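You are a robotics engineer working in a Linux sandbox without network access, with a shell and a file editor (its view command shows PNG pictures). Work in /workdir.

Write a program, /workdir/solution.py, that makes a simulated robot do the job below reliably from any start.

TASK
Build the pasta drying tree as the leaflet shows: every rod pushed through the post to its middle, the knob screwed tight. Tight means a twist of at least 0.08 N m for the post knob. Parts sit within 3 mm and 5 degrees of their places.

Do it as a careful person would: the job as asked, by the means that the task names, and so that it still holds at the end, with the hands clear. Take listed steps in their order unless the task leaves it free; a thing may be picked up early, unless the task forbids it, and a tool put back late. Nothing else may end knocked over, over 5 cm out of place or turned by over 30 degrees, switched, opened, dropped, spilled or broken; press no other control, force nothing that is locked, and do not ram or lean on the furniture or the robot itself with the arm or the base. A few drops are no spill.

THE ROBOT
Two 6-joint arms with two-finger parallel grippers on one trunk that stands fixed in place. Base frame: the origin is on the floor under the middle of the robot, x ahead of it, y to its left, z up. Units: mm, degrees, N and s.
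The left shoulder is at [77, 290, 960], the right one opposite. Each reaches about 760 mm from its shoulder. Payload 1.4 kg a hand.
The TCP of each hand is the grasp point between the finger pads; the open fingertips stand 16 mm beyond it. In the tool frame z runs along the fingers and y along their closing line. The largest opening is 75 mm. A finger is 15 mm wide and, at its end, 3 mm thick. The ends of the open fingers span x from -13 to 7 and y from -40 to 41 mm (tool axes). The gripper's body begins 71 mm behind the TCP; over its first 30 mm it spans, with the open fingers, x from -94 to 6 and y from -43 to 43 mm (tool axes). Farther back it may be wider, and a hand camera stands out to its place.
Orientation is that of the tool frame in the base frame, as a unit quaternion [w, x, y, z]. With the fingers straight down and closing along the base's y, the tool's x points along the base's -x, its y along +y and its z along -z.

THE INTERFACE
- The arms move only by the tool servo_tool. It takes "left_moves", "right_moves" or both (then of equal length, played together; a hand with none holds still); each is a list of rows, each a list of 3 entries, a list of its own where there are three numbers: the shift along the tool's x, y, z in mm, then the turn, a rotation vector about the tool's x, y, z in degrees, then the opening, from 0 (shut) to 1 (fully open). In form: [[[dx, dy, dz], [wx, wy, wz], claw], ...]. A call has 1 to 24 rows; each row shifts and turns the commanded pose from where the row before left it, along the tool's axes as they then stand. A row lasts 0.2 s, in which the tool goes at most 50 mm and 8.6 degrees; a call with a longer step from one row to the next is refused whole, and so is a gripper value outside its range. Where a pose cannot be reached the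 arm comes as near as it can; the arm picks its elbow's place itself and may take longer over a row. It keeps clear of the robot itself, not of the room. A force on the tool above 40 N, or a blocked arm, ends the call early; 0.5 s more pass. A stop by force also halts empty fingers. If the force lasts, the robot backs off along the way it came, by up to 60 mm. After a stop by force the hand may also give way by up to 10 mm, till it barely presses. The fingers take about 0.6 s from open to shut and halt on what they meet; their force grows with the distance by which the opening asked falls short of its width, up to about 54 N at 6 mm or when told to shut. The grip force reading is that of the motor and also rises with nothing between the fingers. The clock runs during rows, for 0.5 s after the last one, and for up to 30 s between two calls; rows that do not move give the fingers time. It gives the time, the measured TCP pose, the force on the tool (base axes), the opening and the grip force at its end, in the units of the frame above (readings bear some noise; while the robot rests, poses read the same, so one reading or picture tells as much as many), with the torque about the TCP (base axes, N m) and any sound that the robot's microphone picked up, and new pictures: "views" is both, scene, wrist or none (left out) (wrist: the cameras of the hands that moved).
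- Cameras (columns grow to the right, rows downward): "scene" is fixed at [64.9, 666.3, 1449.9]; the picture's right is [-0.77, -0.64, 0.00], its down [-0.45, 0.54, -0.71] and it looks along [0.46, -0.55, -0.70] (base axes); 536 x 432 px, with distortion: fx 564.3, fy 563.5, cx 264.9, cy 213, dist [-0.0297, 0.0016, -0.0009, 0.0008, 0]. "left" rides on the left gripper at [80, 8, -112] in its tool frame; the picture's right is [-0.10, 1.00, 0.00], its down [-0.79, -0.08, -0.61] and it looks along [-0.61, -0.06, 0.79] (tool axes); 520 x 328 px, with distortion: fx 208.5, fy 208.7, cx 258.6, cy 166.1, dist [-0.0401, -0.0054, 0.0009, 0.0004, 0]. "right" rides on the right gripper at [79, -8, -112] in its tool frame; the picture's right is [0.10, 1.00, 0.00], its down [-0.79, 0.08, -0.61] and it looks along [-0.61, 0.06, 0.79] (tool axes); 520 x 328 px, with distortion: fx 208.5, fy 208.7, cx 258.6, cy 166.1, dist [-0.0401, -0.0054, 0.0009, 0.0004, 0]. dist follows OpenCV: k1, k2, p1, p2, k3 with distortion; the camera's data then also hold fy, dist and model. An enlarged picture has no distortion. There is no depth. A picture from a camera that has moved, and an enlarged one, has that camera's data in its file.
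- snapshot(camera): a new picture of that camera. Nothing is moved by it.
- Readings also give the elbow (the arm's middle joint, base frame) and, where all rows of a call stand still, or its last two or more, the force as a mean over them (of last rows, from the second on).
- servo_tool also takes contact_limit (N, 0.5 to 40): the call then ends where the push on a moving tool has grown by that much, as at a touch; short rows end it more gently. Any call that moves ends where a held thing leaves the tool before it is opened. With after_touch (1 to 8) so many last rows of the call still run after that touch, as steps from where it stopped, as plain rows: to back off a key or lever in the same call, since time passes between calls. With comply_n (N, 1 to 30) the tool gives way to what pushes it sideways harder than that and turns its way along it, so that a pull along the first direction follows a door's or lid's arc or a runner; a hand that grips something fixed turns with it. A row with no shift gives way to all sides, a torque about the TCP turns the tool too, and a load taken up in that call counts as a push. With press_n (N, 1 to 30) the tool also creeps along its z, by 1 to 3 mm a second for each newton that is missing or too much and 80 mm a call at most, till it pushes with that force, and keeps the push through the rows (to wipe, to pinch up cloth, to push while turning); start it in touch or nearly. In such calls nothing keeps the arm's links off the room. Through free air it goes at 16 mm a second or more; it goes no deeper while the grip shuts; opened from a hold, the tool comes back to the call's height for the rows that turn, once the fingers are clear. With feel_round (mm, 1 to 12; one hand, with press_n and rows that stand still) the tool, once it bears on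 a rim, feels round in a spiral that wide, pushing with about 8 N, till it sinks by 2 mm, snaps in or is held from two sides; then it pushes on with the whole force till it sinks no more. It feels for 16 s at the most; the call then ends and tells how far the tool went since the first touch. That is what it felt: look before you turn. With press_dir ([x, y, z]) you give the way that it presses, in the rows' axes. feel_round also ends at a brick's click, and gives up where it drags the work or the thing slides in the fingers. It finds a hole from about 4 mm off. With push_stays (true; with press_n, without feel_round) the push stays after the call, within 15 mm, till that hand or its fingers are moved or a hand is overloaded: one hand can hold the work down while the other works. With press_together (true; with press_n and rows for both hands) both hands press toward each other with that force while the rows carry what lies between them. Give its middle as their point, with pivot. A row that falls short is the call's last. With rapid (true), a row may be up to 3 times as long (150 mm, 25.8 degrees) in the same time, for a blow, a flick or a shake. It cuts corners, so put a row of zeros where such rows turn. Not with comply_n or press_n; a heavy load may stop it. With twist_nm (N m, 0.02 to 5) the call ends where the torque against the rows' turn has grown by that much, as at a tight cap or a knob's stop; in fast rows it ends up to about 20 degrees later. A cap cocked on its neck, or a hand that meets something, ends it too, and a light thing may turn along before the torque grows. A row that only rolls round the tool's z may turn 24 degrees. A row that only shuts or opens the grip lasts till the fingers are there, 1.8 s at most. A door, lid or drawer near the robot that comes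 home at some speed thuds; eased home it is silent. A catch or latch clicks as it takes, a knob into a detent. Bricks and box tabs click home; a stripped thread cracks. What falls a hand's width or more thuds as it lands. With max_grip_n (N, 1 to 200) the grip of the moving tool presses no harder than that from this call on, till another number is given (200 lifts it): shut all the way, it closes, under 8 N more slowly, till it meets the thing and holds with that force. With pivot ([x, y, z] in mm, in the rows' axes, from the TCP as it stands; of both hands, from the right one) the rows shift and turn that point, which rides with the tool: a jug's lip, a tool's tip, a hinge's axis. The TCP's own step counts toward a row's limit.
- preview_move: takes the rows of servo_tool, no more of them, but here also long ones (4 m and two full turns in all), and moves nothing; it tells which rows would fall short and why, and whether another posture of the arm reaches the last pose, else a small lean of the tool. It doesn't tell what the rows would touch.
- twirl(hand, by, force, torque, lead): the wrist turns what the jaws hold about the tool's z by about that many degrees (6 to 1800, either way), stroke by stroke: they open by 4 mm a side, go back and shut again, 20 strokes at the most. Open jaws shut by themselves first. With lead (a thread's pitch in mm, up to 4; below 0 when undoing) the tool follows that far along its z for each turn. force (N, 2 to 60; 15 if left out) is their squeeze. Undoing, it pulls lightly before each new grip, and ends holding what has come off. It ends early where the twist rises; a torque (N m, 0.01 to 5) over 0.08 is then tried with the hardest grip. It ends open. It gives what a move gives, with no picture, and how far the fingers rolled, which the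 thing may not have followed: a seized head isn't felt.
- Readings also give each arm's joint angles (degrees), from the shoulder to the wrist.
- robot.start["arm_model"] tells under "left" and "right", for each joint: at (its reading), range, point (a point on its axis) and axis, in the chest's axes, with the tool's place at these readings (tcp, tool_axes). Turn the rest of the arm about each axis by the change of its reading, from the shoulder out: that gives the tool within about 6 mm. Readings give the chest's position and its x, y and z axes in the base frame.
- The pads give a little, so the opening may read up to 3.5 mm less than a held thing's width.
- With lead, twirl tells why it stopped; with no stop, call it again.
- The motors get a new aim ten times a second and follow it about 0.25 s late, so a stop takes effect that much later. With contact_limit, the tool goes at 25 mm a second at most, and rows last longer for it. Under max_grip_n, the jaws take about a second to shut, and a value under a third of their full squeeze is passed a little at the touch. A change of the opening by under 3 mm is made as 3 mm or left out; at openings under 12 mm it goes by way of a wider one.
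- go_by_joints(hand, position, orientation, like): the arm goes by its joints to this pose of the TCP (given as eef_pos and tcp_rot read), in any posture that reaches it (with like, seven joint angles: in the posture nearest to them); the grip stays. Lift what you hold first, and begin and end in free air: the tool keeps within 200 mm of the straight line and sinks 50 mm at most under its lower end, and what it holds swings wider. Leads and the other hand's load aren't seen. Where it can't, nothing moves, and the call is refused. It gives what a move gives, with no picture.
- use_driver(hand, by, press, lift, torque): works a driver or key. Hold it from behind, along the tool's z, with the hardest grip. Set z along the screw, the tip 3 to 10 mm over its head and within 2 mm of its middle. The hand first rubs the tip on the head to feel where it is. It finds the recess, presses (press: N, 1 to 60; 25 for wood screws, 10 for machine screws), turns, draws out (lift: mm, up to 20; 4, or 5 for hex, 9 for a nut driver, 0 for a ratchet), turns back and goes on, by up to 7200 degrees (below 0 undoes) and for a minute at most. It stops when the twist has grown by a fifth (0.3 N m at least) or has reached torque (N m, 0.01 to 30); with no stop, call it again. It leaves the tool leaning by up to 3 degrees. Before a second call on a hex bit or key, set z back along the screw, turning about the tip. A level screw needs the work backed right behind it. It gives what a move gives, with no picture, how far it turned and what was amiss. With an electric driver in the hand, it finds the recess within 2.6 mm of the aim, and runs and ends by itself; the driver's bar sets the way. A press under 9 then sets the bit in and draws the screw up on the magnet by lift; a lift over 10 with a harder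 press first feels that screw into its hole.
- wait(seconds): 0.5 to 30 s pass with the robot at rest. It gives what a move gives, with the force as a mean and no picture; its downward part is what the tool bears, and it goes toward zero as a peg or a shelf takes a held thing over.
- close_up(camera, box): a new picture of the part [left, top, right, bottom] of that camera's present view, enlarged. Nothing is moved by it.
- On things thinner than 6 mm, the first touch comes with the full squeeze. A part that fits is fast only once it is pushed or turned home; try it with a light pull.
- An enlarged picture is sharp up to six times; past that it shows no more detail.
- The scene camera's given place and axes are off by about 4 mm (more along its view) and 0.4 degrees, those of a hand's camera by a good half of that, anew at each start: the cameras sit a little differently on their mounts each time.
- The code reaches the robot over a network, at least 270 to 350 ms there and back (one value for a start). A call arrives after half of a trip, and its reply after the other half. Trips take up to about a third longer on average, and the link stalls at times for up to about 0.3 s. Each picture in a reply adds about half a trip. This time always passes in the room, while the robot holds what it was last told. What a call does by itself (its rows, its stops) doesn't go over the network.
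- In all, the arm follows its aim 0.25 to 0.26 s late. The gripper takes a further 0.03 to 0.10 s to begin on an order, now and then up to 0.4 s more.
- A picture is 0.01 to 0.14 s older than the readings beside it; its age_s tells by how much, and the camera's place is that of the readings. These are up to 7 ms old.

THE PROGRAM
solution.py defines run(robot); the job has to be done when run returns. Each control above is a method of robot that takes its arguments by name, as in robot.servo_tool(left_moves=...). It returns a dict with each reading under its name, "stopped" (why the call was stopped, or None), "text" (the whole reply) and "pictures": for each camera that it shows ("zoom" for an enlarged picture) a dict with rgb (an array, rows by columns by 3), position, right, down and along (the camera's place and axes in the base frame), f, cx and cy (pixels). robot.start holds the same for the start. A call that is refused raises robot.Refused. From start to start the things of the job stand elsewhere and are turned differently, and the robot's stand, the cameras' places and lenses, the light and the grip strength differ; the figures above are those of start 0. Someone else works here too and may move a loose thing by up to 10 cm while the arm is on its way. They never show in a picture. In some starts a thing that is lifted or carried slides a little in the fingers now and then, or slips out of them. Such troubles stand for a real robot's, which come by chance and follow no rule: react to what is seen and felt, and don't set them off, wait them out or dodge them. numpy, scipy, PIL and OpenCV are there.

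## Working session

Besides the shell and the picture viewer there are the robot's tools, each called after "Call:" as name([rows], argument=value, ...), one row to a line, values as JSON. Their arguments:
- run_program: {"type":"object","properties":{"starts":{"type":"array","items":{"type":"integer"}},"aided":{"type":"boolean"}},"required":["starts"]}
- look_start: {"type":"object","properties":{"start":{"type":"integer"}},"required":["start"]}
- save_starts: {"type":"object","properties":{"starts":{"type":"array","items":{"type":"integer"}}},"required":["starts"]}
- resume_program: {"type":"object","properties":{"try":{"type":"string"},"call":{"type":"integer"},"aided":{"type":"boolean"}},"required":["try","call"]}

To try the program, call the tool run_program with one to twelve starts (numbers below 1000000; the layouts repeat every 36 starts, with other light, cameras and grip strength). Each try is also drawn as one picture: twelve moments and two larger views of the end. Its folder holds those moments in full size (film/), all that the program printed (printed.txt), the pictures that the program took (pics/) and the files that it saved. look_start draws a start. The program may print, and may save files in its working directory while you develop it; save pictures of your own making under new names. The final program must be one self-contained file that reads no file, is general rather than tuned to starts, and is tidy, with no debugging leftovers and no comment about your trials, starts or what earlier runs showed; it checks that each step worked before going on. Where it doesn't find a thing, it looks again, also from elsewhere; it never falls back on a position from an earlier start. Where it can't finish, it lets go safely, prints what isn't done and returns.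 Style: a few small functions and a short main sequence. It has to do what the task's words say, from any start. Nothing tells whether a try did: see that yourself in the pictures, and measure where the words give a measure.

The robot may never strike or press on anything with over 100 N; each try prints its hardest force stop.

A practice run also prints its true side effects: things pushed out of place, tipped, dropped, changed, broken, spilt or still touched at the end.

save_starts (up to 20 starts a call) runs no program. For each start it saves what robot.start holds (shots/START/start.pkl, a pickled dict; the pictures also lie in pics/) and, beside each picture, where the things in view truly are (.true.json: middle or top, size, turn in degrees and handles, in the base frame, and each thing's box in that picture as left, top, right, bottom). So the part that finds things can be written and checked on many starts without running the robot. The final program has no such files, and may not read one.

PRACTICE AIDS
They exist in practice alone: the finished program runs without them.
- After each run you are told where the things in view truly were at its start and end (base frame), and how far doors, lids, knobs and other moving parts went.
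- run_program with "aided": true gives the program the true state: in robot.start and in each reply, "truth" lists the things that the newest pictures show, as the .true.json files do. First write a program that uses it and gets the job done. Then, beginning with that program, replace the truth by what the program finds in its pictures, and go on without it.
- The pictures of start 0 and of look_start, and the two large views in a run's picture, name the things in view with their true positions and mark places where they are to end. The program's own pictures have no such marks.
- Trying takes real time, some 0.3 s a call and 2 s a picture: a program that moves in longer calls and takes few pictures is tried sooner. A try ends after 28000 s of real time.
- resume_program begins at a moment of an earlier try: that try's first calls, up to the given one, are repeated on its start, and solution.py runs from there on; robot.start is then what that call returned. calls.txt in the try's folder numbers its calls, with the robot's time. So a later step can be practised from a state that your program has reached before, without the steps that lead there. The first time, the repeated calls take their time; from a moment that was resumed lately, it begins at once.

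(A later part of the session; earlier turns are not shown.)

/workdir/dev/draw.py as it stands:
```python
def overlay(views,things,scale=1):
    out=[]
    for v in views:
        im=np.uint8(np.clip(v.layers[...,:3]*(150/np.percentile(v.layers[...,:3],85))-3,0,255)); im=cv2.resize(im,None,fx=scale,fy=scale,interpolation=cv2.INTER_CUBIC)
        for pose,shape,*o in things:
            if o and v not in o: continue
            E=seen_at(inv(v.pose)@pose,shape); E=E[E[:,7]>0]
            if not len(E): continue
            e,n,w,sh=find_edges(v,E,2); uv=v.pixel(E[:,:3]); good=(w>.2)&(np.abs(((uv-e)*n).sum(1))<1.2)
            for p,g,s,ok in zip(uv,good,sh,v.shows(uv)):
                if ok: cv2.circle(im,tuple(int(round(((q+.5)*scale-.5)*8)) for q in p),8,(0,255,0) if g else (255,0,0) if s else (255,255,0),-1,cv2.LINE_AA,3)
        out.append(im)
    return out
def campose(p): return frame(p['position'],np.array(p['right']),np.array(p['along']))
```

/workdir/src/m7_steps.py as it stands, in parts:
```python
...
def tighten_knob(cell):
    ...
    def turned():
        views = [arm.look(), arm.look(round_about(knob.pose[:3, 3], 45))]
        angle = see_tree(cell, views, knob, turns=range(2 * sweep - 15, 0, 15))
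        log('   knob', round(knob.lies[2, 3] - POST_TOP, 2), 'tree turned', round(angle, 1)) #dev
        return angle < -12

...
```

```bash
cd /workdir; cat src/m4* src/m5*
```

```text
# ---------------------------------------------------------------- the work place

FOOT = dict(
    balls=np.vstack([chain([-100, y, 0], [100, y, 0], 14) for y in (-10, 10)]),
    weight=1.5, width=44, opening=62, grip=200, resting=shift(0, 0, 12), plan=(1, 18),
    grasps=[shift(45, 0, 9) @ turn(Z, flip) @ turn(Y, 180 - lean) for flip, lean in grid((0, 180), (0, 15, 30, -15))])
FEET = dict(FOOT, balls=np.vstack([FOOT["balls"], carried(turn(Z, 90), FOOT["balls"])]), grasps=[])
POST = dict(
    balls=np.vstack([grid([0], [0], np.arange(12, POST_TOP, 12), [POST_R + 1]), grid((-4, 4), [0], (-14, -4), [14])]),
    weight=2.1, width=36, opening=50, grip=200, resting=frame([-134, 0, 18], Z, X), plan=(1, 20),
    grasps=[turn(Z, round_) @ hand_pose([0, 0, height], 180, lean) @ shift(0, 0, -8)
            for height, lean in ((68, 17), (68, 23), (130, 0), (190, 10)) for round_ in range(-90, 90, 4)])
ROD = dict(
    balls=chain([0, 0, -136], [0, 0, 136], 6),
    weight=.15, width=10, opening=28, grip=20, resting=frame([0, 0, 6], -Z, X), plan=(2, 10),
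    grasps=[shift(0, 0, 80) @ turn(Y, 90 + lean) @ turn(Z, 180) @ shift(0, 0, -7) for lean in (-15, 0, 15, 30)])
BALL = dict(
    balls=np.array([[0, 0, 8, 14], [0, 0, 24, 18.]]),
    weight=.15, width=34, opening=54, grip=15, resting=np.eye(4), plan=(1, 22),
    grasps=[hand_pose([0, 0, 24], 0, pitch) for pitch in (42, 65, 90, 120, 135)])


class Part:
    """A part of the kit: its outline, the balls that fill it, and where it was last seen."""

    def __init__(self, name, shape, balls, weight, width, opening, grip, resting, plan, grasps):
        self.name, self.shape, self.balls, self.weight = name, shape, balls, weight
        self.width, self.opening, self.grip = width, opening, grip
        self.resting = resting                  # its pose when it lies on the board
        self.plan = plan                        # its colour class and its height when it lies
        self.grasps = grasps                    # the tool's poses in its frame
        self.lies, self.on = None, None         # its pose on what bears it: a hand, another part or nothing
        self.askew = False                      # whether its height and tilt are open to doubt
        self.misses = 0                         # how many times running it was not seen where it should be
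        self.pushed = False                     # whether a hand may be tipping it
        self.last_hold = None                   # for a rod in the post: the arm that put it there, and its grasp

    @property
    def known(self):
        return self.lies is not None and (not isinstance(self.on, Part) or self.on.known)

    @property
    def pose(self):
        return frame_of(self.on) @ self.lies

    def put(self, pose, on=None):
        self.askew &= on is None
        if isinstance(self.on, Arm):
            self.on.holds = None
        if isinstance(on, Arm):
            on.holds = self
        self.lies, self.on = None if pose is None else inv(frame_of(on)) @ pose, on


def frame_of(thing):
    return np.eye(4) if thing is None else thing.tool if isinstance(thing, Arm) else thing.pose


NOTHING = np.zeros((0, 4))
TRAVEL = np.array([1, 1, 1, .6, .6, .5])        # how much each joint counts toward a way's length


def gap(a, b):
    return (cdist(a[:, :3], b[:, :3]) - a[:, 3:] - b[:, 3]).min(initial=999)


class Cell:
    """The robot, the board and the parts."""

    def __init__(self, robot):
        self.robot = robot
        self.arms = self.left, self.right = Arm(robot, "left"), Arm(robot, "right")
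        self.left.partner, self.right.partner = self.right, self.left
        self.lower = Part("lower foot", lambda eye: foot_shape(eye, True), **FOOT)
        self.cross = Part("cross foot", lambda eye: foot_shape(eye, False), **FOOT)
        self.feet = Part("pair of feet", feet_shape, **FEET)
        self.post = Part("post", post_shape, **POST)
        self.knob = Part("knob", knob_shape, **BALL)
        self.rods = [Part("rod", rod_shape, **ROD) for _ in RACK]
        self.parts = [self.lower, self.cross, self.post, self.knob] + self.rods
        self.board, self.site = None, None      # site: where the lower foot is to lie
        self.random = np.random.default_rng(0)

    def things(self, *ignore):
        """The balls of all parts that are in no hand."""
        return np.vstack([NOTHING] + [carried(p.pose, p.balls) for p in self.parts
                                      if p.known and not isinstance(p.on, Arm) and p not in ignore])

    def clearance(self, arm, q, obstacles, opening=None, load=NOTHING):
        """How far the arm and its load are from everything else, for each row of joint angles."""
        balls = arm.balls(np.atleast_2d(q), opening, load)
        upper, links = len(UPPER_ARM), len(UPPER_ARM) + len(FOREARM) + len(WRIST)
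        hand = balls.shape[1] - len(load)
        (x, y, z), r = np.moveaxis(apply(inv(self.board), balls[..., :3]), -1, 0), balls[..., 3]
        board, leaflet = z + 6, 210 + .3 * z - x
        wall, side_table = np.maximum(y + 416, -280 - x), np.maximum(480 - y, z - 220)
        trunk = np.hypot(np.maximum(balls[..., 0] - 175, 0), np.maximum(np.abs(balls[..., 2] - 832) - 34, 0))
        room = np.min([board, wall, side_table, leaflet, trunk], 0) - r
        room[:, links:] = np.minimum(room, balls[..., 0] - r - 120)[:, links:]     # a hand stays before the shoulders
        return np.array([min(near, gap(b, obstacles), gap(b[links:], b[:upper]), gap(b[hand:], b[:links]))
                         for b, near in zip(balls, room[:, upper:].min(1))])

    def route(self, arm, goal, margin=22):
        """Stations on a free way to these joint angles. Near its ends the way may be as tight as they are."""
        start, obstacles = arm.q, np.vstack([self.things(), arm.partner.bulk()])

        def room(q):
            return self.clearance(arm, q, obstacles, load=arm.load)

        def free(qs):
            need = np.minimum(margin, np.min([c + .6 * np.abs(qs - q).max(1) for q, c in tight], 0))
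            return all((room(qs[k::4]) >= need[k::4]).all() for k in range(min(4, len(qs))))

        def joined(a, b):
            return free(np.linspace(a, b, int(norm((a - b) * TRAVEL) / 2) + 4))

        def nearest(ways, q):
            return min(ways, key=lambda way: norm((way[-1] - q) * TRAVEL))

        def shortened(way):
            ahead = next(k for k in range(len(way) - 1, 0, -1) if k == 1 or joined(way[0], way[k]))
            return [way[ahead]] + (shortened(way[ahead:]) if ahead < len(way) - 1 else [])

        tight = [(q, min(margin, room(q)[0] - 2)) for q in (start, goal)]
        if joined(start, goal):
            return [goal]
        out, home = [[start]], [[goal]]         # ways that lead away from either end
        for k in range(1200):
            aim = start + self.random.random() * (goal - start) + self.random.normal(0, min(40, 10 + k / 6), 6)
            ways = (out, home)[k % 2]
            way = nearest(ways, aim)
            via = way[-1] + (aim - way[-1]) * min(1, 18 / norm((aim - way[-1]) * TRAVEL))
            if arm.slack(via) > 3 and joined(way[-1], via):
                ways.append(way + [via])
                first, second = nearest(out, via), nearest(home, via)
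                if joined(first[-1], second[-1]):
                    return shortened(first + second[::-1])
        if margin > 15:
            return self.route(arm, goal, 13)
        raise Trouble(f"no free way for the {arm.name} arm")

    def travel(self, arm, pose):
        """Takes the tool to a pose round all obstacles."""
        arm.base, arm.way_out = arm.usual_base, None
        goal = arm.ik(pose)
        if arm.slack(goal) < 0 or self.clearance(arm, goal, self.things())[0] < -4:
            raise Trouble(f"out of the {arm.name} arm's reach")
        arm.sweep(*self.route(arm, goal))
        arm.confirm()
        arm.way_out, arm.doubt = pose, 1

    def parking(self, arm):
        y = np.clip(310 * arm.side, self.board[1, 3] - 310, self.board[1, 3] + 410)
        return hand_pose([255, y, 1015], -15 * arm.side, 76)

    def park(self, arm, partner_may_yield=True):
        try:
            if norm(untwist(inv(self.parking(arm)) @ arm.tool)) > 25:
                self.travel(arm, self.parking(arm))
        except Trouble:
            if not partner_may_yield:
                raise
            self.park(arm.partner, False)
            self.park(arm, False)

    def parked(self, arm):
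        """The room that a parked arm takes, with some to spare."""
        return arm.balls(arm.ik(self.parking(arm)), FULL_OPEN) + [0, 0, 0, 20]

    def merit(self, arm, poses, obstacles, opening, load=NOTHING):
        """How comfortably the arm takes all these poses beside its parked partner; below zero where it cannot."""
        q = list(itertools.takewhile(lambda q: arm.slack(q) > 2, map(arm.ik, poses)))
        if len(q) < len(poses):
            return -99
        obstacles = np.vstack([obstacles, self.parked(arm.partner)])
        slack, room = arm.slack(np.array(q)).min(), self.clearance(arm, q, obstacles, opening, load).min()
        return min(slack - 3, 2 * room + 4, 8 + min(slack, 25) / 2 + min(room, 12))


# ---------------------------------------------------------------- the first look round

SURVEY = [(290, 270, 1000, 0, 90, 0), (360, 170, 980, -100, 90, 40), (380, 120, 890, -40, 50, 100),
          (330, 220, 890, -60, 50, -40), (400, 100, 890, -10, 60, 0),
          (390, 40, 910, -40, 90, -70), (350, 90, 920, -80, 100, -60), (270, 80, 960, 10, 50, 110)]


def find_mount(arm, views):
    """How far the camera sits from its given place, by where the open fingers show in its pictures."""
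    own = [copy.copy(view) for view in views if view.arm is arm]
    for view in own:
        view.pose = arm.camera_as_read
    fit = Fit(own, lambda x: [(inv(shift(x)), fingers_shape)], [3, 3, 3], (6, 3.5, 2, 1))
    return fit.x if fit.share > .7 else np.zeros(3)


def calibrate(cell, sightings, mounts):
    """Fits each arm's joint offsets, base and camera mount, and the board's place, to sightings of the board."""
    expected = np.ravel([np.r_[np.zeros(9), mount, np.zeros(3)] for mount in mounts])
    spread = np.array([.7, .7, .7, 3, 3, 3, 15, 15, 4, .5, .5, 1, .3, .3, .3] * 2)
    usual = [arm.ik(hand_pose([380, 250 * arm.side, 800], 0, 90)) for arm in cell.arms]
    terms = []
    for view, fit in sightings:
        seen = inv(view.pose) @ fit.poses[0]
        wobble = np.array([untwist(inv(seen) @ twist(d) @ seen) for d in np.diag([.7, .7, .7, .15, .15, .15])])
        terms.append((view, inv(seen), np.linalg.cholesky(inv(2 * inv(fit.information) + wobble.T @ wobble))))

    def misfit(x):
        astray = []
        for arm, own, q in zip(cell.arms, x[:30].reshape(2, 15), usual):
            arm.offset, arm.camera = own[:6], twist(own[9:]) @ arm.camera_as_read
            arm.base = arm.usual_base = shift(own[6:9]) @ arm.base_as_read
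            astray += list((arm.fk(q + arm.offset) - arm.fk(q))[:3, 3] + own[6:9])
        cell.board = shift(x[30], x[31], BOARD_Z) @ turn(Z, x[32])
        errors = np.array([untwist(unseen @ inv(view.arm.camera_at(view.q_read)) @ cell.board) @ weight
                           for view, unseen, weight in terms])
        errors /= (1 + (errors ** 2).sum(1, keepdims=True) / 30) ** .35
        return np.r_[errors.ravel(), (x[:30] - expected) / spread, np.array(astray) / 3]

    misfit(least_squares(misfit, np.r_[expected, cell.board[:2, 3], 0], x_scale="jac", max_nfev=30).x)


def calibrate_on(cell, views):
    mounts = [find_mount(arm, views) for arm in cell.arms]
    sightings = [(view, sight_board(view, cell.board)) for view in views]
    for reaches in ((9, 4.5, 2), (4.5, 2, 2), None):
        sightings = [(view, fit) for view, fit in sightings if fit and fit.share > .5]
        log('sightings', [(v.arm.name[0], round(float(f.share), 2)) for v, f in sightings]) #dev
        if min(sum(view.arm is arm for view, _ in sightings) for arm in cell.arms) < 3:
            raise Trouble("the board was not found")
        calibrate(cell, sightings, mounts)
        for view in views:
            view.pose = view.arm.camera_at(view.q_read)
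        if reaches:
            sightings = [(view, fit_board(view, cell.board, reaches)) for view in views]


def look_round(cell, stops):
    """Pictures of the board from several sides, by both hands."""
    views = []
    for arm in cell.arms:
        cell.park(arm.partner)
        for x, y, z, azimuth, pitch, roll in stops:
            pose = hand_pose([x, y * arm.side, z], azimuth * arm.side, pitch, roll * arm.side)
            with contextlib.suppress(Trouble):
                if not cell.rods[0].known or cell.merit(arm, [pose], cell.things(), FULL_OPEN) > 18:
                    cell.travel(arm, pose)
                    views.append(arm.look())
    cell.park(cell.right)
    return views


def fit_part(part, views, guess, spread, reaches):
    return Fit(views, lambda x: [(guess @ twist(x), part.shape)], spread, reaches)


def attitudes(cell, part):
    """The ways in which a part may lie at a place where it shows from above."""
    if part is cell.post:
        return [turn(Z, end) @ part.resting @ turn(Z, spin) for end, spin in grid((0, 180), (0, 45, 90, 135))]
    if part is cell.knob:
        return [part.resting] + [shift(0, 0, 17) @ turn(Z, a) @ turn(Y, 78) @ shift(0, 0, -20) for a in range(0, 360, 45)]
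    return [part.resting @ turn(X, tilt) for tilt in (0, 22, -22)]


def likely_places(cell, views, part, floor):
    """Places on that level where the pictures agree on a part's colour, and a map of that agreement."""
    colour, height = part.plan
    plans = np.array([plan_view(view, floor + height) for view in views])
    x, y, _ = apply(inv(cell.board), MAP).T
    on_table = (x > -290) & (x < 185) & (np.abs(y) < 470)
    plan = (plans[..., colour].sum(0) / (plans.sum((0, 3)) + .5)) ** 2 * on_table.reshape(plans.shape[1:3])
    balls = carried(part.resting, part.balls)

    def template(x, y):
        outside = (cdist(np.column_stack([x, y]), balls[:, :2]) - balls[:, 3]).min(1)
        return ((outside < -1) - .6 * ((outside > 2) & (outside < 11)))[:, None]

    extent = CELL * int(np.abs(balls[:, :2]).max() / CELL + 9)
    places = best_matches(plan[..., None], template, extent, [0] if part is cell.knob else np.arange(-90, 90, 4), 3)
    return [shift(floor * Z) @ place for place in places], plan.ravel()


def search(cell, views, part):
    """The likeliest pose of a lying part anywhere on the table, and how well the pictures bear it out."""
    def judged(guess):
        filled = plan[cdist(apply(guess, part.balls[:, :3])[:, :2], MAP[:, :2]).argmin(1)].mean()
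        if filled < .2 or gap(carried(guess, part.balls), known) < -12:
            return 0, guess
        fit = fit_part(part, views, guess, [8, 8, 8, 8, 4, 4], (9, 6, 4, 2))
        return fit.count / (fit.shows.sum() + 12) * ramp(filled, .1, .5), fit.poses[0]

    known, found = cell.things(part, cell.feet.on if part is cell.feet else None), []
    views = [view.without(known[known[:, 2] < BOARD_Z + 50]) for view in views]
    for floor in (BOARD_Z, TABLE_Z):
        places, plan = likely_places(cell, views, part, floor)
        for attitude in attitudes(cell, part):
            if all(worth < .6 for worth, _ in found):
                found += [judged(place @ attitude) for place in places]
    log('    candidates', part.name, np.sort([int(100 * w) for w, _ in found])[::-1][:8]) #dev
    return max(found, key=lambda option: option[0])


def note_found(part, pose):
    """Notes where a part lies; flat on the board or on the table, if it nearly does."""
    z = Z if part.resting[2, 2] > .5 else level(pose[:3, 2])
    flats = [frame([*pose[:2, 3], floor + part.resting[2, 3]], pose[:3, 0], z) for floor in (BOARD_Z, TABLE_Z)]
    flats = [flat for flat in flats if np.abs(untwist(inv(flat) @ pose)).max() < 5]
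    part.put(flats[0] if flats else pose)
    part.askew = not flats


def find(cell, parts, views=()):
    """Finds lying parts, and looks again from more sides while some are missing."""
    views, parts = list(views), list(parts)
    for stops in ([], SURVEY[:4], SURVEY[4:], [np.add(stop, [-30, 60, 40, 0, 0, 0]) for stop in SURVEY]):
        views += look_round(cell, stops) if stops else []
        while parts and views:
            (worth, pose), part = max(((search(cell, views, part), part) for part in parts), key=lambda o: o[0][0])
            if worth < .45:
                log('search fails', part.name, untwist(pose), round(worth, 2)) #dev
                break
            note_found(part, pose)
            log('search', part.name, untwist(pose), round(worth, 2), part.askew, truth(part)) #dev
            parts.remove(part)
        if not parts:
            return
    raise Trouble(f"the {parts[0].name} was not found")


def survey(cell):
    """Finds the board and all parts, and calibrates both arms on the way."""
    pictures = cell.robot.start["pictures"].values()
    first = [sight_board(View(p, camera_pose(p), white_balance(p["rgb"]))) for p in pictures]
    places = [fit.poses[0][:2, 3] for fit in first if fit]
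    cell.board = shift(*(np.median(places, 0) if places else (400, 0)), BOARD_Z)
    views = look_round(cell, SURVEY)
    calibrate_on(cell, views)
    cell.post.put(cell.board @ CRADLE)
    for rod, place in zip(cell.rods, RACK):
        rod.put(cell.board @ place)
    find(cell, [cell.lower, cell.cross, cell.knob], views)


# ---------------------------------------------------------------- keeping track of parts

ARM_DOUBT = np.array([2.5, 2.5, 2.5, .5, .5, .5])


def freedom(thing):
    """The frame in which an arm or a part may be off, by how much as a rule, and by how much after a mishap."""
    if isinstance(thing, Arm):
        return thing.tool, thing.doubt * ARM_DOUBT, thing.doubt * ARM_DOUBT * 1.5
    if isinstance(thing.on, Arm):
        return np.eye(4), (1.5, .6, 1.5, 1.2, 1.5, .8), (6, .5, 6, 3, 6, 1)
    if thing.on:
        on_axis = shift(*-thing.lies[:2, 3], 0) @ thing.lies
        return on_axis, (.3, .3, 3, 1, 1, 0), (0, 0, 12, 0, 0, 0)
    if thing.pushed:
        return shift(thing.lies[:3, 3]), (.8, .8, .5, 1.5, 1.5, 1), (4, 4, 1, 2, 2, 3)
    if thing.askew:
        return shift(thing.lies[:3, 3]), (2.5, 2.5, 2.5, 2, 2, 2), (10, 10, 5, 5, 5, 5)
    return shift(thing.lies[:3, 3]), (2.5, 2.5, 0, 0, 0, 2), (14, 14, 0, 0, 0, 6)


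def displaced(thing, state, v):
    pivot = freedom(thing)[0]
    return pivot @ twist(v) @ inv(pivot) @ state


def unhidden(cell, part):
    """A part's outline without what the other parts hide."""
    balls = np.vstack([NOTHING] + [carried(p.pose, p.balls) for p in cell.parts if p is not part and p.known])
    balls = carried(inv(part.pose), balls[balls[:, 2] > apply(part.pose, part.balls[:, :3])[:, 2].min() - 30])
    balls = balls[cdist(balls[:, :3], part.balls[:, :3]).min(1) < 160]

    def shape(eye):
        outline = part.shape(eye)
        outline = outline[outline[:, 7] > 0]
        filled = (outline[:, 6] == DARK) & (cdist(outline[:, :3], balls[:, :3]) < balls[:, 3] + 1).any(1)
        return only(outline, ~filled & ~behind_balls(outline[:, :3], eye, balls))
    return shape


def fit_state(views, start, shapes, reaches):
    """Fits the poses of some arms and parts to the views; start has each one's pose on what bears it."""
    arms, pivots = [thing for thing in start if isinstance(thing, Arm)], [freedom(thing)[0] for thing in start]
    chains = [(pivot, inv(pivot) @ state) for pivot, state in zip(pivots, start.values())]
    fixed = {part.on: frame_of(part.on) for part in shapes}
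    as_taken = [(arm, arm.tool, [view for view in views if view.arm is arm]) for arm in arms]

    def state(x):
        return {thing: a @ twist(v) @ b for thing, (a, b), v in zip(start, chains, x.reshape(-1, 6))}

    def model(x):
        poses = state(x)
        for part in shapes:
            poses[part] = poses.get(part.on, fixed[part.on]) @ poses[part]
        return [(tool @ inv(poses[arm]) @ poses[part], shapes[part], *own)
                for arm, tool, own in as_taken for part in shapes]

    fit = Fit(views, model, np.ravel([freedom(thing)[1] for thing in start]), reaches)
    fit.state, fit.pairs = state(fit.x), list(itertools.product(arms, shapes))
    fit.things = model(fit.x) #dev
    return fit


def weak(fit):
    """The arms and parts whose outlines lie badly on the pictures."""
    supports = [fit.support(k) for k in range(len(fit.pairs))]
    return [thing for pair, (found, shown) in zip(fit.pairs, supports) if found < .6 * shown - 2 for thing in pair]


def observe(cell, views, *parts, guesses=()):
    """Measures parts (bearers first) and the arms that took the views; guesses are other places for the parts.

    Gives the doubt that remains of the last part's pose."""
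    shapes = {part: unhidden(cell, part) for part in parts}
    start = {**{view.arm: view.arm.tool for view in views}, **{part: part.lies for part in parts}}
    wide, coarse = [view for view in views if view.zoom < 1.01], (7, 4, 2)
    fits = [fit_state(wide, {**start, **guess}, shapes, coarse) for guess in [{}, *guesses]]
    best = max(fits, key=lambda fit: fit.score)
    scores = [int(f.score) for f in fits] #dev
    for _ in range(24):
        if suspects := weak(best):
            thing = suspects[cell.random.integers(len(suspects))]
            guess = {thing: displaced(thing, start[thing], cell.random.normal(0, freedom(thing)[2]))}
            fit = fit_state(wide, {**best.state, **guess}, shapes, coarse)
            best = fit if fit.score > best.score + 4 else best
            scores.append(int(fit.score)) #dev
    fit = fit_state(views, best.state, shapes, (2.5, 1.5, .8))
    noted(views, fit, start, scores) #dev
    for part in parts:
        found, shown = fit.support(*[k for k, (_, other) in enumerate(fit.pairs) if part in (other, other.on)])
        part.misses = part.misses + 1 if found < .45 * shown - 4 or fit.count < 12 else 0
        if part.misses:
            raise Missing(part)
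    for thing, pose in fit.state.items():
        if isinstance(thing, Arm):
            thing.base, thing.doubt = pose @ inv(thing.tool) @ thing.base, .03
        elif isinstance(thing.on, Part):
            thing.lies = thing.lies @ shift(0, 0, (inv(thing.lies) @ pose)[2, 3])
        else:
            thing.lies = pose
    return np.sqrt(np.diag(inv(fit.information)))[-6:]


def viewpoints(cell, eye, marks, wanted, keep_out, margin):
    """Poses from which a hand's camera sees the marks from about one of the wanted directions, best first."""
    options, wanted, focus = [], unit(np.array(wanted, float)), marks.mean(0)
    hiding = eye.partner.bulk()
    for _ in range(3000):
        ideal = wanted[cell.random.integers(len(wanted))]
        way, far = unit(ideal + cell.random.normal(0, cell.random.uniform(.1, .7), 3)), cell.random.uniform(125, 320)
        camera = (frame(focus + far * way, cell.random.normal(size=3), -way)
                  @ turn(Y, cell.random.uniform(-28, 28)) @ turn(X, -20))
        q = eye.ik(camera @ inv(eye.camera))
        if eye.slack(q) > 4:
            hidden = behind_balls(marks, camera[:3, 3], hiding).mean()
            options.append((6 * norm(way - ideal) + 6 * hidden + far / 50 + norm((q - eye.q) * TRAVEL) / 150, q))
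    obstacles = np.vstack([cell.things(), hiding, keep_out])
    for _, q in sorted(options, key=lambda option: option[0]):
        if cell.clearance(eye, q, obstacles)[0] > margin:
            yield eye.fk(q)


def watch(cell, arm, tools, opening, place, wanted, keep_out):
    """Takes the other hand's camera to where it sees a place while this hand goes through these poses."""
    eye, q = arm.partner, [arm.ik(backed(tool, d)) for tool in tools for d in (0, CLEAR)]
    keep_out = np.vstack([keep_out] + [arm.balls(q, opening) for q in q if np.isfinite(q).all()])
    for margin in (22, 22, 18, 18, 14, 14):
        for pose in itertools.islice(viewpoints(cell, eye, round_about(place, 12), wanted, keep_out, margin), 4):
            with contextlib.suppress(Trouble):
                return cell.travel(eye, pose)
    raise Trouble(f"the {eye.name} hand finds no place to look from")


def round_about(point, size):
    return point + size * np.vstack([np.eye(3), -np.eye(3)])
```

```bash
cd /workdir; cat dev/lg.sh; cat dev/mk.sh; for s in 1 3 4 7 16 19; do echo "== $s"; grep -E "knob -?[0-9].*tree turned|reach_top|TROUBLE" runs/035_start$s/log.txt | tail -n 45 | awk '{printf "%s | ", $0}' | sed -e 's/  */ /g' -e 's/tree turned//g' | cut -c1-1300; echo; done
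```

```text
#!/bin/bash
# lg.sh RUN START [from-call [to-call]]
f=$(ls -d /workdir/runs/$(printf %03d $1)_*start$2)/log.txt
grep -v -e 'joints allow' -e '^  ' -e '^$' -e '^<run' -e sightings $f | awk -v a=${3:-0} -v b=${4:-99999} '{n=substr($1,2)+0; if (n>=a && n<=b) print}' | sed -e 's/  */ /g' -e 's/\[ /[/g' -e 's/ \]/]/g' -e 's/-0\. /0 /g' -e 's/\. / /g' -e 's/\.\]/]/g' -e 's/-0\]/0]/g' | cut -c1-260
#!/bin/bash
# mk.sh 'resume=..., last=...' [experiment.py] : sources + harness -> solution.py
cd /workdir; cat src/m*.py dev/draw.py dev/harness.py > solution.py
if [ -n "$2" ]; then cat dev/$2 >> solution.py; else printf '@guarded\ndef run(robot): go(robot, %s)\n' "$1" >> solution.py; fi
python3 -c "import ast;ast.parse(open('solution.py').read())" && wc -l solution.py
== 1
[189] reach_top left -45 -24 32.5 | [298] reach_top left -60 -6 32.5 | [420] reach_top left -70 36 32.5 | [612] reach_top left -70 24 32.5 | [710] TROUBLE the post is not where it was fit_rod:1800 centre:1791 push:1779 stroke:1763 see:1747 observe:2035 observe:1204 | [856] reach_top left -55 -12 32.5 | [943] reach_top right 30 66 19.0 | [1081] reach_top right 95 -75 8.6 | [1101] knob 6.24  -1.8 | [1111] knob 5.79  -0.4 | [1121] knob 5.4  -0.1 | [1131] knob 4.95  -0.1 | [1141] knob 4.61  0.2 | [1151] knob 4.11  0.0 | [1161] knob 3.72  -0.0 | [1171] knob 3.3  -0.3 | [1181] knob 2.92  0.2 | [1191] knob 2.48  0.0 | [1201] knob 1.97  -0.2 | [1211] knob 1.57  0.1 | [1221] knob 1.19  0.2 | [1231] knob 0.72  -0.0 | [1241] knob 0.67  -24.7 | [1247] knob 0.8  1.2 | [1257] knob 0.97  -34.8 | [1261] TROUBLE the right arm was stopped: stopped in row 21 (right hand): the held thing left the tool; the commanded pose is now the measured one fit_knob:1870 tighten_knob:1860 stroke:1846 glide:719 play:684 | [1265] reach_top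 right 90 -60 16.9 | [1280] knob 0.84  -11.1 | [1290] knob 0.81  -14.4 | [1296] knob 0.55  -32.2 | 

== 3
[58] TROUBLE the lower foot is not where it was lay_lower_foot:1559 fetch:1420 pick:1335 observe:2035 observe:1204 | [406] reach_top left -50 30 32.5 | [597] reach_top left -50 24 32.5 | [688] reach_top left -30 -18 32.5 | [914] TROUBLE out of the right arm's reach fit_knob:1869 set_knob:1832 glide:718 straight:714 | [916] reach_top left 5 -75 9.0 | [935] knob 6.4  -1.0 | [945] knob 6.21  -0.4 | [955] knob 5.76  -0.3 | [965] knob 5.3  -0.0 | [975] knob 4.92  0.2 | [985] knob 4.5  0.0 | [995] knob 4.06  -0.1 | [1005] knob 3.61  -0.1 | [1015] knob 3.24  -0.3 | [1025] knob 2.81  0.0 | [1035] knob 2.34  0.4 | [1045] knob 1.92  0.1 | [1055] knob 1.4  -0.1 | [1065] knob 1.12  -0.0 | [1075] knob 0.91  -2.8 | [1085] knob 1.97  -10.5 | [1095] knob 2.21  -1.6 | [1105] knob 0.72  -16.3 | [1111] knob 0.63  -0.4 | [1121] knob 0.67  -4.0 | [1131] knob 0.66  -1.0 | [1141] knob 0.82  -2.6 | [1151] knob 0.79  -1.9 | [1161] knob 0.85  -1.6 | [1171] knob 2.69  0.7 | [1171] TROUBLE the knob does not get tight fit_knob:1870 tighten_knob:1864 | [1175] reach_top left 5 -75 10.4 | [1193] knob 0.67  -8.7 | [1203] knob 0.67  0.6 | [1213] knob 0.96  -9.1 | [1223] knob 0.96  -8.6 | [1233] knob 1.03  -22.0 | [1239] knob 1.0  -47.7 | 

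== 4
[691] reach_top left -65 42 32.5 | [844] reach_top left -15 -48 32.5 | [959] reach_top right 75 -75 9.2 | [977] knob 6.13  -0.5 | [987] knob 5.85  0.0 | [997] knob 5.35  -0.1 | [1007] knob 4.93  0.1 | [1017] knob 4.47  -0.2 | [1027] knob 4.11  0.1 | [1037] knob 3.68  -0.1 | [1047] knob 3.34  -0.0 | [1057] knob 2.83  0.0 | [1067] knob 2.27  -0.0 | [1077] knob 1.91  -0.2 | [1087] knob 1.45  0.1 | [1097] knob 1.08  0.0 | [1107] knob 0.79  -0.1 | [1117] knob 0.84  -29.4 | [1123] knob 0.83  -62.2 | 

== 7
[2483] reach_top left -30 -60 14.2 | [2501] knob 0.86  -8.1 | [2511] knob 0.42  -7.8 | [2521] knob -0.14  -2.5 | [2527] knob 0.25  -0.6 | [2537] knob 0.52  -1.4 | [2547] knob -0.13  -1.0 | [2553] knob 0.68  -0.3 | [2563] knob 0.2  -0.5 | [2573] knob 0.34  -0.1 | [2583] knob -0.26  -0.3 | [2589] knob 0.48  0.4 | [2599] knob -0.17  -0.6 | [2605] knob 0.3  -0.6 | [2615] knob -0.1  0.2 | [2621] knob 0.76  -0.5 | [2631] knob 0.67  0.6 | [2641] knob 1.08  -0.0 | [2651] knob 0.02  -0.0 | [2657] knob 0.38  -0.8 | [2667] knob 0.2  0.2 | [2673] knob 0.28  -0.3 | [2683] knob 0.62  0.3 | [2693] knob 0.48  0.2 | [2703] knob -0.13  -0.1 | [2709] knob 0.66  0.0 | [2719] knob 0.36  0.0 | [2729] knob -0.08  -0.1 | [2735] knob 0.35  0.1 | [2745] knob -0.07  0.1 | [2751] knob 0.59  0.1 | [2761] knob 0.85  0.3 | [2771] knob 0.1  -0.2 | [2777] knob 0.46  -0.4 | [2787] knob 0.59  0.2 | [2797] knob 0.54  0.0 | [2807] knob 0.57  -0.0 | [2817] knob 0.23  0.0 | [2827] knob 0.61  0.2 | [2837] knob 0.15  -0.3 | [2843] knob 0.07  -0.3 | [2853] knob 0.65  0.2 | [2863] knob 0.04  0.5 | [2869] knob 0.65  -0.6 | [2869] TROUBLE the knob does not get tight fit_knob:1870 tighten_knob:1864 | 

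== 16
[1935] knob 1.12  -0.7 | [1945] knob 0.95  -0.3 | [1955] knob 1.12  -7.0 | [1965] knob 0.86  -10.8 | [1975] knob 0.7  -2.6 | [1985] knob 0.76  -5.1 | [1993] TROUBLE the right arm was stopped: stopped in row 9 (right hand): the held thing left the tool; the commanded pose is now the measured one fit_knob:1870 tighten_knob:1858 stroke:1846 glide:719 play:684 | [1997] reach_top left -35 -60 9.2 | [2002] TROUBLE the post is not where it was fit_knob:1870 tighten_knob:1839 reach_top:1605 see_tree:1587 observe:2035 observe:1204 | [2006] reach_top left -35 -60 12.8 | [2023] knob -0.14  -8.6 | [2029] TROUBLE the rod is not where it was fit_knob:1870 tighten_knob:1861 turned:1852 see_tree:1587 observe:2035 observe:1204 | [2033] reach_top left -35 -60 13.0 | [2052] knob -0.09  -2.5 | [2058] knob 0.68  -0.6 | [2068] knob 0.17  0.0 | [2074] knob 0.59  -1.0 | [2084] knob 0.15  0.2 | [2090] knob 0.43  0.2 | [2100] knob 0.05  -15.0 | [2106] knob 0.45  -0.6 | [2116] knob 0.32  -6.4 | [2126] knob 1.06  -5.9 | [2136] knob 4.18  -8.0 | [2146] knob 1.36  -8.5 | [2156] knob 1.5  -11.3 | [2166] knob 2.07  -16.5 | [2172] knob 0.94  -0.7 | [2182] knob 1.92  0.2 | [2192] knob 2.21  -11.7 | [2202] knob 3.02  -3.3 | [2212] knob 2.5  -10.7 | [2222] knob 2.0  -8.6 | [2232] knob 1.89  -0.2 | [2242] knob 1.25 

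== 19
[2583] knob 0.46  0.4 | [2593] knob 0.68  -0.3 | [2603] knob 0.67  -0.1 | [2613] knob 0.71  -0.1 | [2623] knob 0.33  -1.3 | [2633] knob 0.31  -0.2 | [2643] knob 0.21  -2.4 | [2653] knob 0.41  -0.4 | [2663] knob 0.33  0.1 | [2673] knob 0.55  -3.1 | [2683] knob 0.29  -0.7 | [2693] knob 0.21  -0.3 | [2703] knob 0.1  -0.0 | [2709] knob 0.33  0.0 | [2719] knob 0.26  -0.2 | [2729] knob 0.06  0.1 | [2735] knob 0.3  -0.1 | [2745] knob 0.06  -0.2 | [2751] knob 0.38  0.1 | [2761] knob 0.1  -0.2 | [2767] knob 0.35  0.2 | [2777] knob 0.8  -2.1 | [2787] knob 0.84  -0.3 | [2797] knob 0.66  -0.1 | [2807] knob 0.73  0.1 | [2817] knob 0.92  -3.9 | [2827] knob 0.96  -7.8 | [2837] knob 0.94  0.2 | [2847] knob 1.24  -2.4 | [2857] knob 1.09  0.3 | [2867] knob 1.24  -2.2 | [2877] knob 1.26  -3.4 | [2887] knob 1.13  -1.1 | [2897] knob 1.52  -3.7 | [2907] knob 1.46  -0.5 | [2917] knob 1.85  -2.0 | [2927] knob 1.26  -0.5 | [2937] knob 1.27  0.3 | [2947] knob 1.44  -0.6 | [2957] knob 1.31  -0.0 | [2967] knob 1.4  -0.1 | [2977] knob 1.24  -0.1 | [2987] knob 1.04  -0.3 | [2997] knob 1.3  -3.9 | [2997] TROUBLE the knob does not get tight fit_knob:1870 tighten_knob:1864 | 
```

```bash
cd /workdir; ls runs/035_start3 | head -30; cat dev/harness.py 2>/dev/null | head -150; ls dev
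```

```text
calls.txt
ck_0.pkl
ck_1.pkl
ck_10.pkl
ck_11.pkl
ck_12.pkl
ck_13.pkl
ck_14.pkl
ck_2.pkl
ck_3.pkl
ck_4.pkl
ck_5.pkl
ck_6.pkl
ck_7.pkl
ck_8.pkl
ck_9.pkl
film
film.png
log.txt
o0058_obs.jpg
o0066_obs.jpg
o0068_obs.jpg
o0072_obs.jpg
o0075_obs.jpg
o0079_obs.jpg
o0084_obs.jpg
o0086_obs.jpg
o0090_obs.jpg
o0098_obs.jpg
o0103_obs.jpg


# ---------------------------------------------------------------- dev harness
import pickle, time, traceback, os
np.set_printoptions(precision=1, suppress=True, linewidth=220)
cv2.setNumThreads(1)
def log(*a): print('[%d]' % SPY.n, *a, file=open('log.txt', 'a'))
def where(): return ' '.join('%s:%d' % (f.name, f.lineno) for f in traceback.extract_tb(__import__('sys').exc_info()[2])[1:])
def record(*a): pickle.dump(a, open('rec.pkl', 'ab'))
class Spy:
    def __init__(s, robot, n=0):
        global SPY
        SPY = s; s.__dict__.update(r=robot, start=robot.start, first=robot.start, Refused=robot.Refused, n=n, last=robot.start, truth=[], pics=0, t0=time.time())
        s.note(robot.start)
    def note(s, r):
        new = r.get('truth') or []
        if new:
            names = {t['name'] for t in new}
            s.truth = new + [t for t in s.truth if t['name'] not in names]
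    def __getattr__(s, name):
        if name.startswith('__'): raise AttributeError(name)
        def f(**k):
            r = getattr(s.r, name)(**k); s.n += 1; s.note(r)
            for p in r.get('pictures', {}).values(): p['index'] = s.pics; s.pics += 1
            record('call', s.n, name, k, {a: b for a, b in r.items() if a != 'pictures'})
            if 'left_eef_pos' in r:
                s.last = r
                more = [l for l in r['text'].split('\n') if l.strip() and not l.startswith(('left_', 'right_', 'chest', 't:')) and 'joints allow' not in l]
                if more and name == 'servo_tool': log('   said', more)
            return r
        return f
NAMES = dict(post='drilled post', knob='post knob', rod='drying rod', **{'pair of feet': 'cross foot'})
def truth(part):
    T = [t for t in SPY.truth if t['name'] == NAMES.get(part.name, part.name)]
    if not T: return ''
    mid = apply(part.pose, [0, 0, dict(post=140, knob=19).get(part.name, 0)]) if part.known else np.zeros(3)
    t = min(T, key=lambda t: norm((t['centre'] - mid) * ([.05, .05, 1] if isinstance(part.on, Part) else 1)))
    return 'true %s y%d t%d err %s' % (np.array(t['centre'], int), t['yaw'], t['tilt'], (mid - t['centre']).round(0))
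def every(cell): return [cell.lower, cell.cross, cell.post, cell.knob] + cell.rods + [cell.feet]
def snap(cell):
    def ref(o): return None if o is None else o.name if isinstance(o, Arm) else every(cell).index(o)
    arms = [{k: v for k, v in a.__dict__.items() if k not in ('robot', 'wide', 'holds', 'partner')} for a in cell.arms]
    more = {k: v for k, v in cell.__dict__.items() if isinstance(v, (np.ndarray, int, float))}
    more['pushed_'] = cell.post.pushed
    more['holds'] = [p.last_hold and (p.last_hold[0].name, p.last_hold[1]) for p in every(cell)]
    return arms, [(p.lies, ref(p.on), p.askew, p in cell.parts) for p in every(cell)], more
def unsnap(cell, state):
    arms, parts, more = state
    for a, d in zip(cell.arms, arms): a.__dict__.update(d); a.holds = None
    cell.parts = [p for p, s in zip(every(cell), parts) if s[3]]
    for p, (lies, on, p.askew, _) in zip(every(cell), parts):
        p.lies, p.on = lies, None if on is None else getattr(cell, on) if isinstance(on, str) else every(cell)[on]
        if isinstance(on, str): p.on.holds = p
    for p, h in zip(every(cell), more.get('holds', [])): p.last_hold = h and (getattr(cell, h[0]), h[1])
    cell.__dict__.update(more); cell.post.pushed = more.get('pushed_', False)
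_look = Arm.look
def look(self, at=None):
    v = _look(self, at); v.index = SPY.pics - 1; return v
Arm.look = look
_observe = observe
def observe(cell, views, *parts, guesses=()):
    ix = every(cell).index
    record('observe', SPY.n, snap(cell), [(v.index, v.arm.name, v.pose, v.q_read, v.zoom) for v in views], [ix(p) for p in parts], [{ix(p): T for p, T in g.items()} for g in guesses], SPY.truth)
    out = _observe(cell, views, *parts, guesses=guesses)
    log('     ', ' | '.join(p.name[:5] + ' ' + truth(p) for p in parts if truth(p))) if SPY.truth else 0
    return out
def true_offset(rod, post):
    R = [t for t in SPY.truth if t['name'] == 'drying rod']; P = [t for t in SPY.truth if t['name'] == 'drilled post']
    if not R or not P: return ''
    r = min(R, key=lambda t: norm((t['centre'] - rod.pose[:3, 3]) * [.05, .05, 1]))
    axis = P[0]['centre'] + post.pose[:3, 2] * (rod.lies[2, 3] - 140)
    return 'true %.1f' % ((r['centre'] - axis) @ rod.pose[:3, 2])
def noted(views, fit, start, scores):
    txt = []
    for thing, pose in fit.state.items():
        pivot = freedom(thing)[0]
        txt.append('%s %s' % (thing.name[:5], untwist(inv(pivot) @ pose @ inv(start[thing]) @ pivot)))
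    log('  obs', ' '.join(txt), ' '.join('%d/%d' % fit.support(k) for k in range(len(fit.pairs))), scores[:16])
    show('obs', views, fit.things)
def show(name, views, things=(), scale=1, cols=3):
    ims = overlay(views, things, scale)
    h = max(i.shape[0] for i in ims); w = max(i.shape[1] for i in ims); cols = min(cols, len(ims))
    out = np.zeros((h * ((len(ims) + cols - 1) // cols), w * cols, 3), np.uint8)
    for k, im in enumerate(ims): out[k // cols * h:k // cols * h + im.shape[0], k % cols * w:k % cols * w + im.shape[1]] = im
    cv2.imwrite('o%04d_%s.jpg' % (SPY.n, name), out[:, :, ::-1], [1, 88])
def checkpoint(cell, name, **extra):
    pickle.dump((SPY.n, SPY.first, snap(cell), extra), open('ck_%s.pkl' % name, 'wb'))
    log('=== checkpoint', name, 'call', SPY.n, 't', SPY.last['t'], 'real', int(time.time() - SPY.t0), 'cpu', int(time.process_time()))
def restore(robot, path):
    n, first, state, extra = pickle.load(open('/workdir/runs/' + path, 'rb'))
    spy = Spy(robot, n); spy.__dict__.update(start=first, first=first); cell = Cell(spy); unsnap(cell, state)
    record('start', first)
    return cell, extra
def fresh(robot):
    record('start', robot.start)
    return Cell(Spy(robot))
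def guarded(f):
    def run(robot):
        try: f(robot)
        except Exception: log('CRASH', traceback.format_exc())
    return run
def go(robot, resume=None, last=99):
    cell, x = restore(robot, resume) if resume else (fresh(robot), dict(step=0))
    for k, (name, step) in list(enumerate(STEPS))[x['step']:last + 1]:
        checkpoint(cell, str(k), step=k); log('=== STEP', k, name)
        if not attempt(cell, step):
            log('=== FAILED', name); print('FAILED', name); break
    else:
        checkpoint(cell, str(k + 1), step=k + 1); log('=== DONE')
    withdraw(cell)
base0.py
bench.py
c1.py
cal5.pkl
draw.py
dry.py
e1.py
e10.py
e11.py
e12.py
e13.py
e14.py
e15.py
e16.py
e17.py
e18.py
e19.py
e2.py
e20.py
e3.py
e4.py
e5.py
e6.py
e7.py
e8.py
e9.py
ed.py
f1.py
f2.py
f3.py
g1.py
g2.py
g3.py
g4.py
g5.py
h1.py
h2.py
h3.py
h4.py
h5.py
h6.py
h7.py
h8.py
h9.py
harness.py
kin.py
lg.sh
lib.py
mk.sh
plot.py
rod1.py
see.py
t1.py
t10.py
t11.py
t12.py
t13.py
t14.py
t15.py
t16.py
t17.py
t18.py
t19.py
t2.py
t20.py
t21.py
t22.py
t23.py
t24.py
t25.py
t26.py
t27.py
t3.py
t4.py
t5.py
t6.py
t7.py
t8.py
t9.py
util.py
vis0.py
```

```bash
cd /workdir; ls start0/pics; ls runs/035_start3/film; for s in 1 4; do dev/lg.sh 35 $s | grep -E "offset|STEP" | awk '/STEP/{if (p) print p; print; p=""; next} {p=$0} END{print p}' | cut -c1-110; done
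```

```text
000_left.json
000_left.png
000_right.json
000_right.png
000_scene.json
000_scene.png
00_0s.png
01_54s.png
02_112s.png
03_232s.png
04_375s.png
05_577s.png
06_798s.png
07_1044s.png
08_1285s.png
09_1580s.png
10_1945s.png
11_2318s.png
[0] === STEP 0 find the parts
[58] === STEP 1 choose the site
[58] === STEP 2 lay the lower foot
[95] === STEP 3 mount the cross foot
[130] === STEP 4 stand the post
[189] === STEP 5 fit rod 1
[297] offset 0.3 +- 0.07 lean 0.0 true 0.0
[298] === STEP 6 fit rod 2
[419] offset -0.5 +- 0.06 lean 0.0 true -0.7
[420] === STEP 7 fit rod 3
[514] offset -0.7 +- 0.09 lean -0.0 true -0.8
[515] === STEP 8 fit rod 4
[611] offset 0.8 +- 0.06 lean 0.0 true 1.4
[612] === STEP 9 fit rod 5
[776] offset 0.1 +- 0.07 lean 0.0 true -0.0
[777] === STEP 10 fit rod 6
[855] offset 1.4 +- 0.08 lean -0.0 true 1.4
[856] === STEP 11 fit rod 7
[942] offset 1.0 +- 0.08 lean 0.0 true 1.3
[943] === STEP 12 fit rod 8
[1026] offset -0.1 +- 0.10 lean -0.0 true 0.0
[1027] === STEP 13 screw the knob tight

[0] === STEP 0 find the parts
[58] === STEP 1 choose the site
[58] === STEP 2 lay the lower foot
[75] === STEP 3 mount the cross foot
[121] === STEP 4 stand the post
[171] === STEP 5 fit rod 1
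[249] offset 0.4 +- 0.08 lean 0.0 true 0.9
[250] === STEP 6 fit rod 2
[334] offset 1.3 +- 0.10 lean 0.0 true 1.3
[335] === STEP 7 fit rod 3
[414] offset 0.8 +- 0.13 lean 0.0 true 1.3
[415] === STEP 8 fit rod 4
[511] offset 0.2 +- 0.07 lean 0.0 true -0.0
[512] === STEP 9 fit rod 5
[587] offset 1.1 +- 0.09 lean -0.0 true 1.4
[588] === STEP 10 fit rod 6
[690] offset -0.2 +- 0.06 lean -0.0 true 0.0
[691] === STEP 11 fit rod 7
[843] offset 0.6 +- 0.10 lean -0.0 true 0.0
[844] === STEP 12 fit rod 8
[924] offset 1.3 +- 0.10 lean -0.0 true 2.1
[925] === STEP 13 screw the knob tight
```

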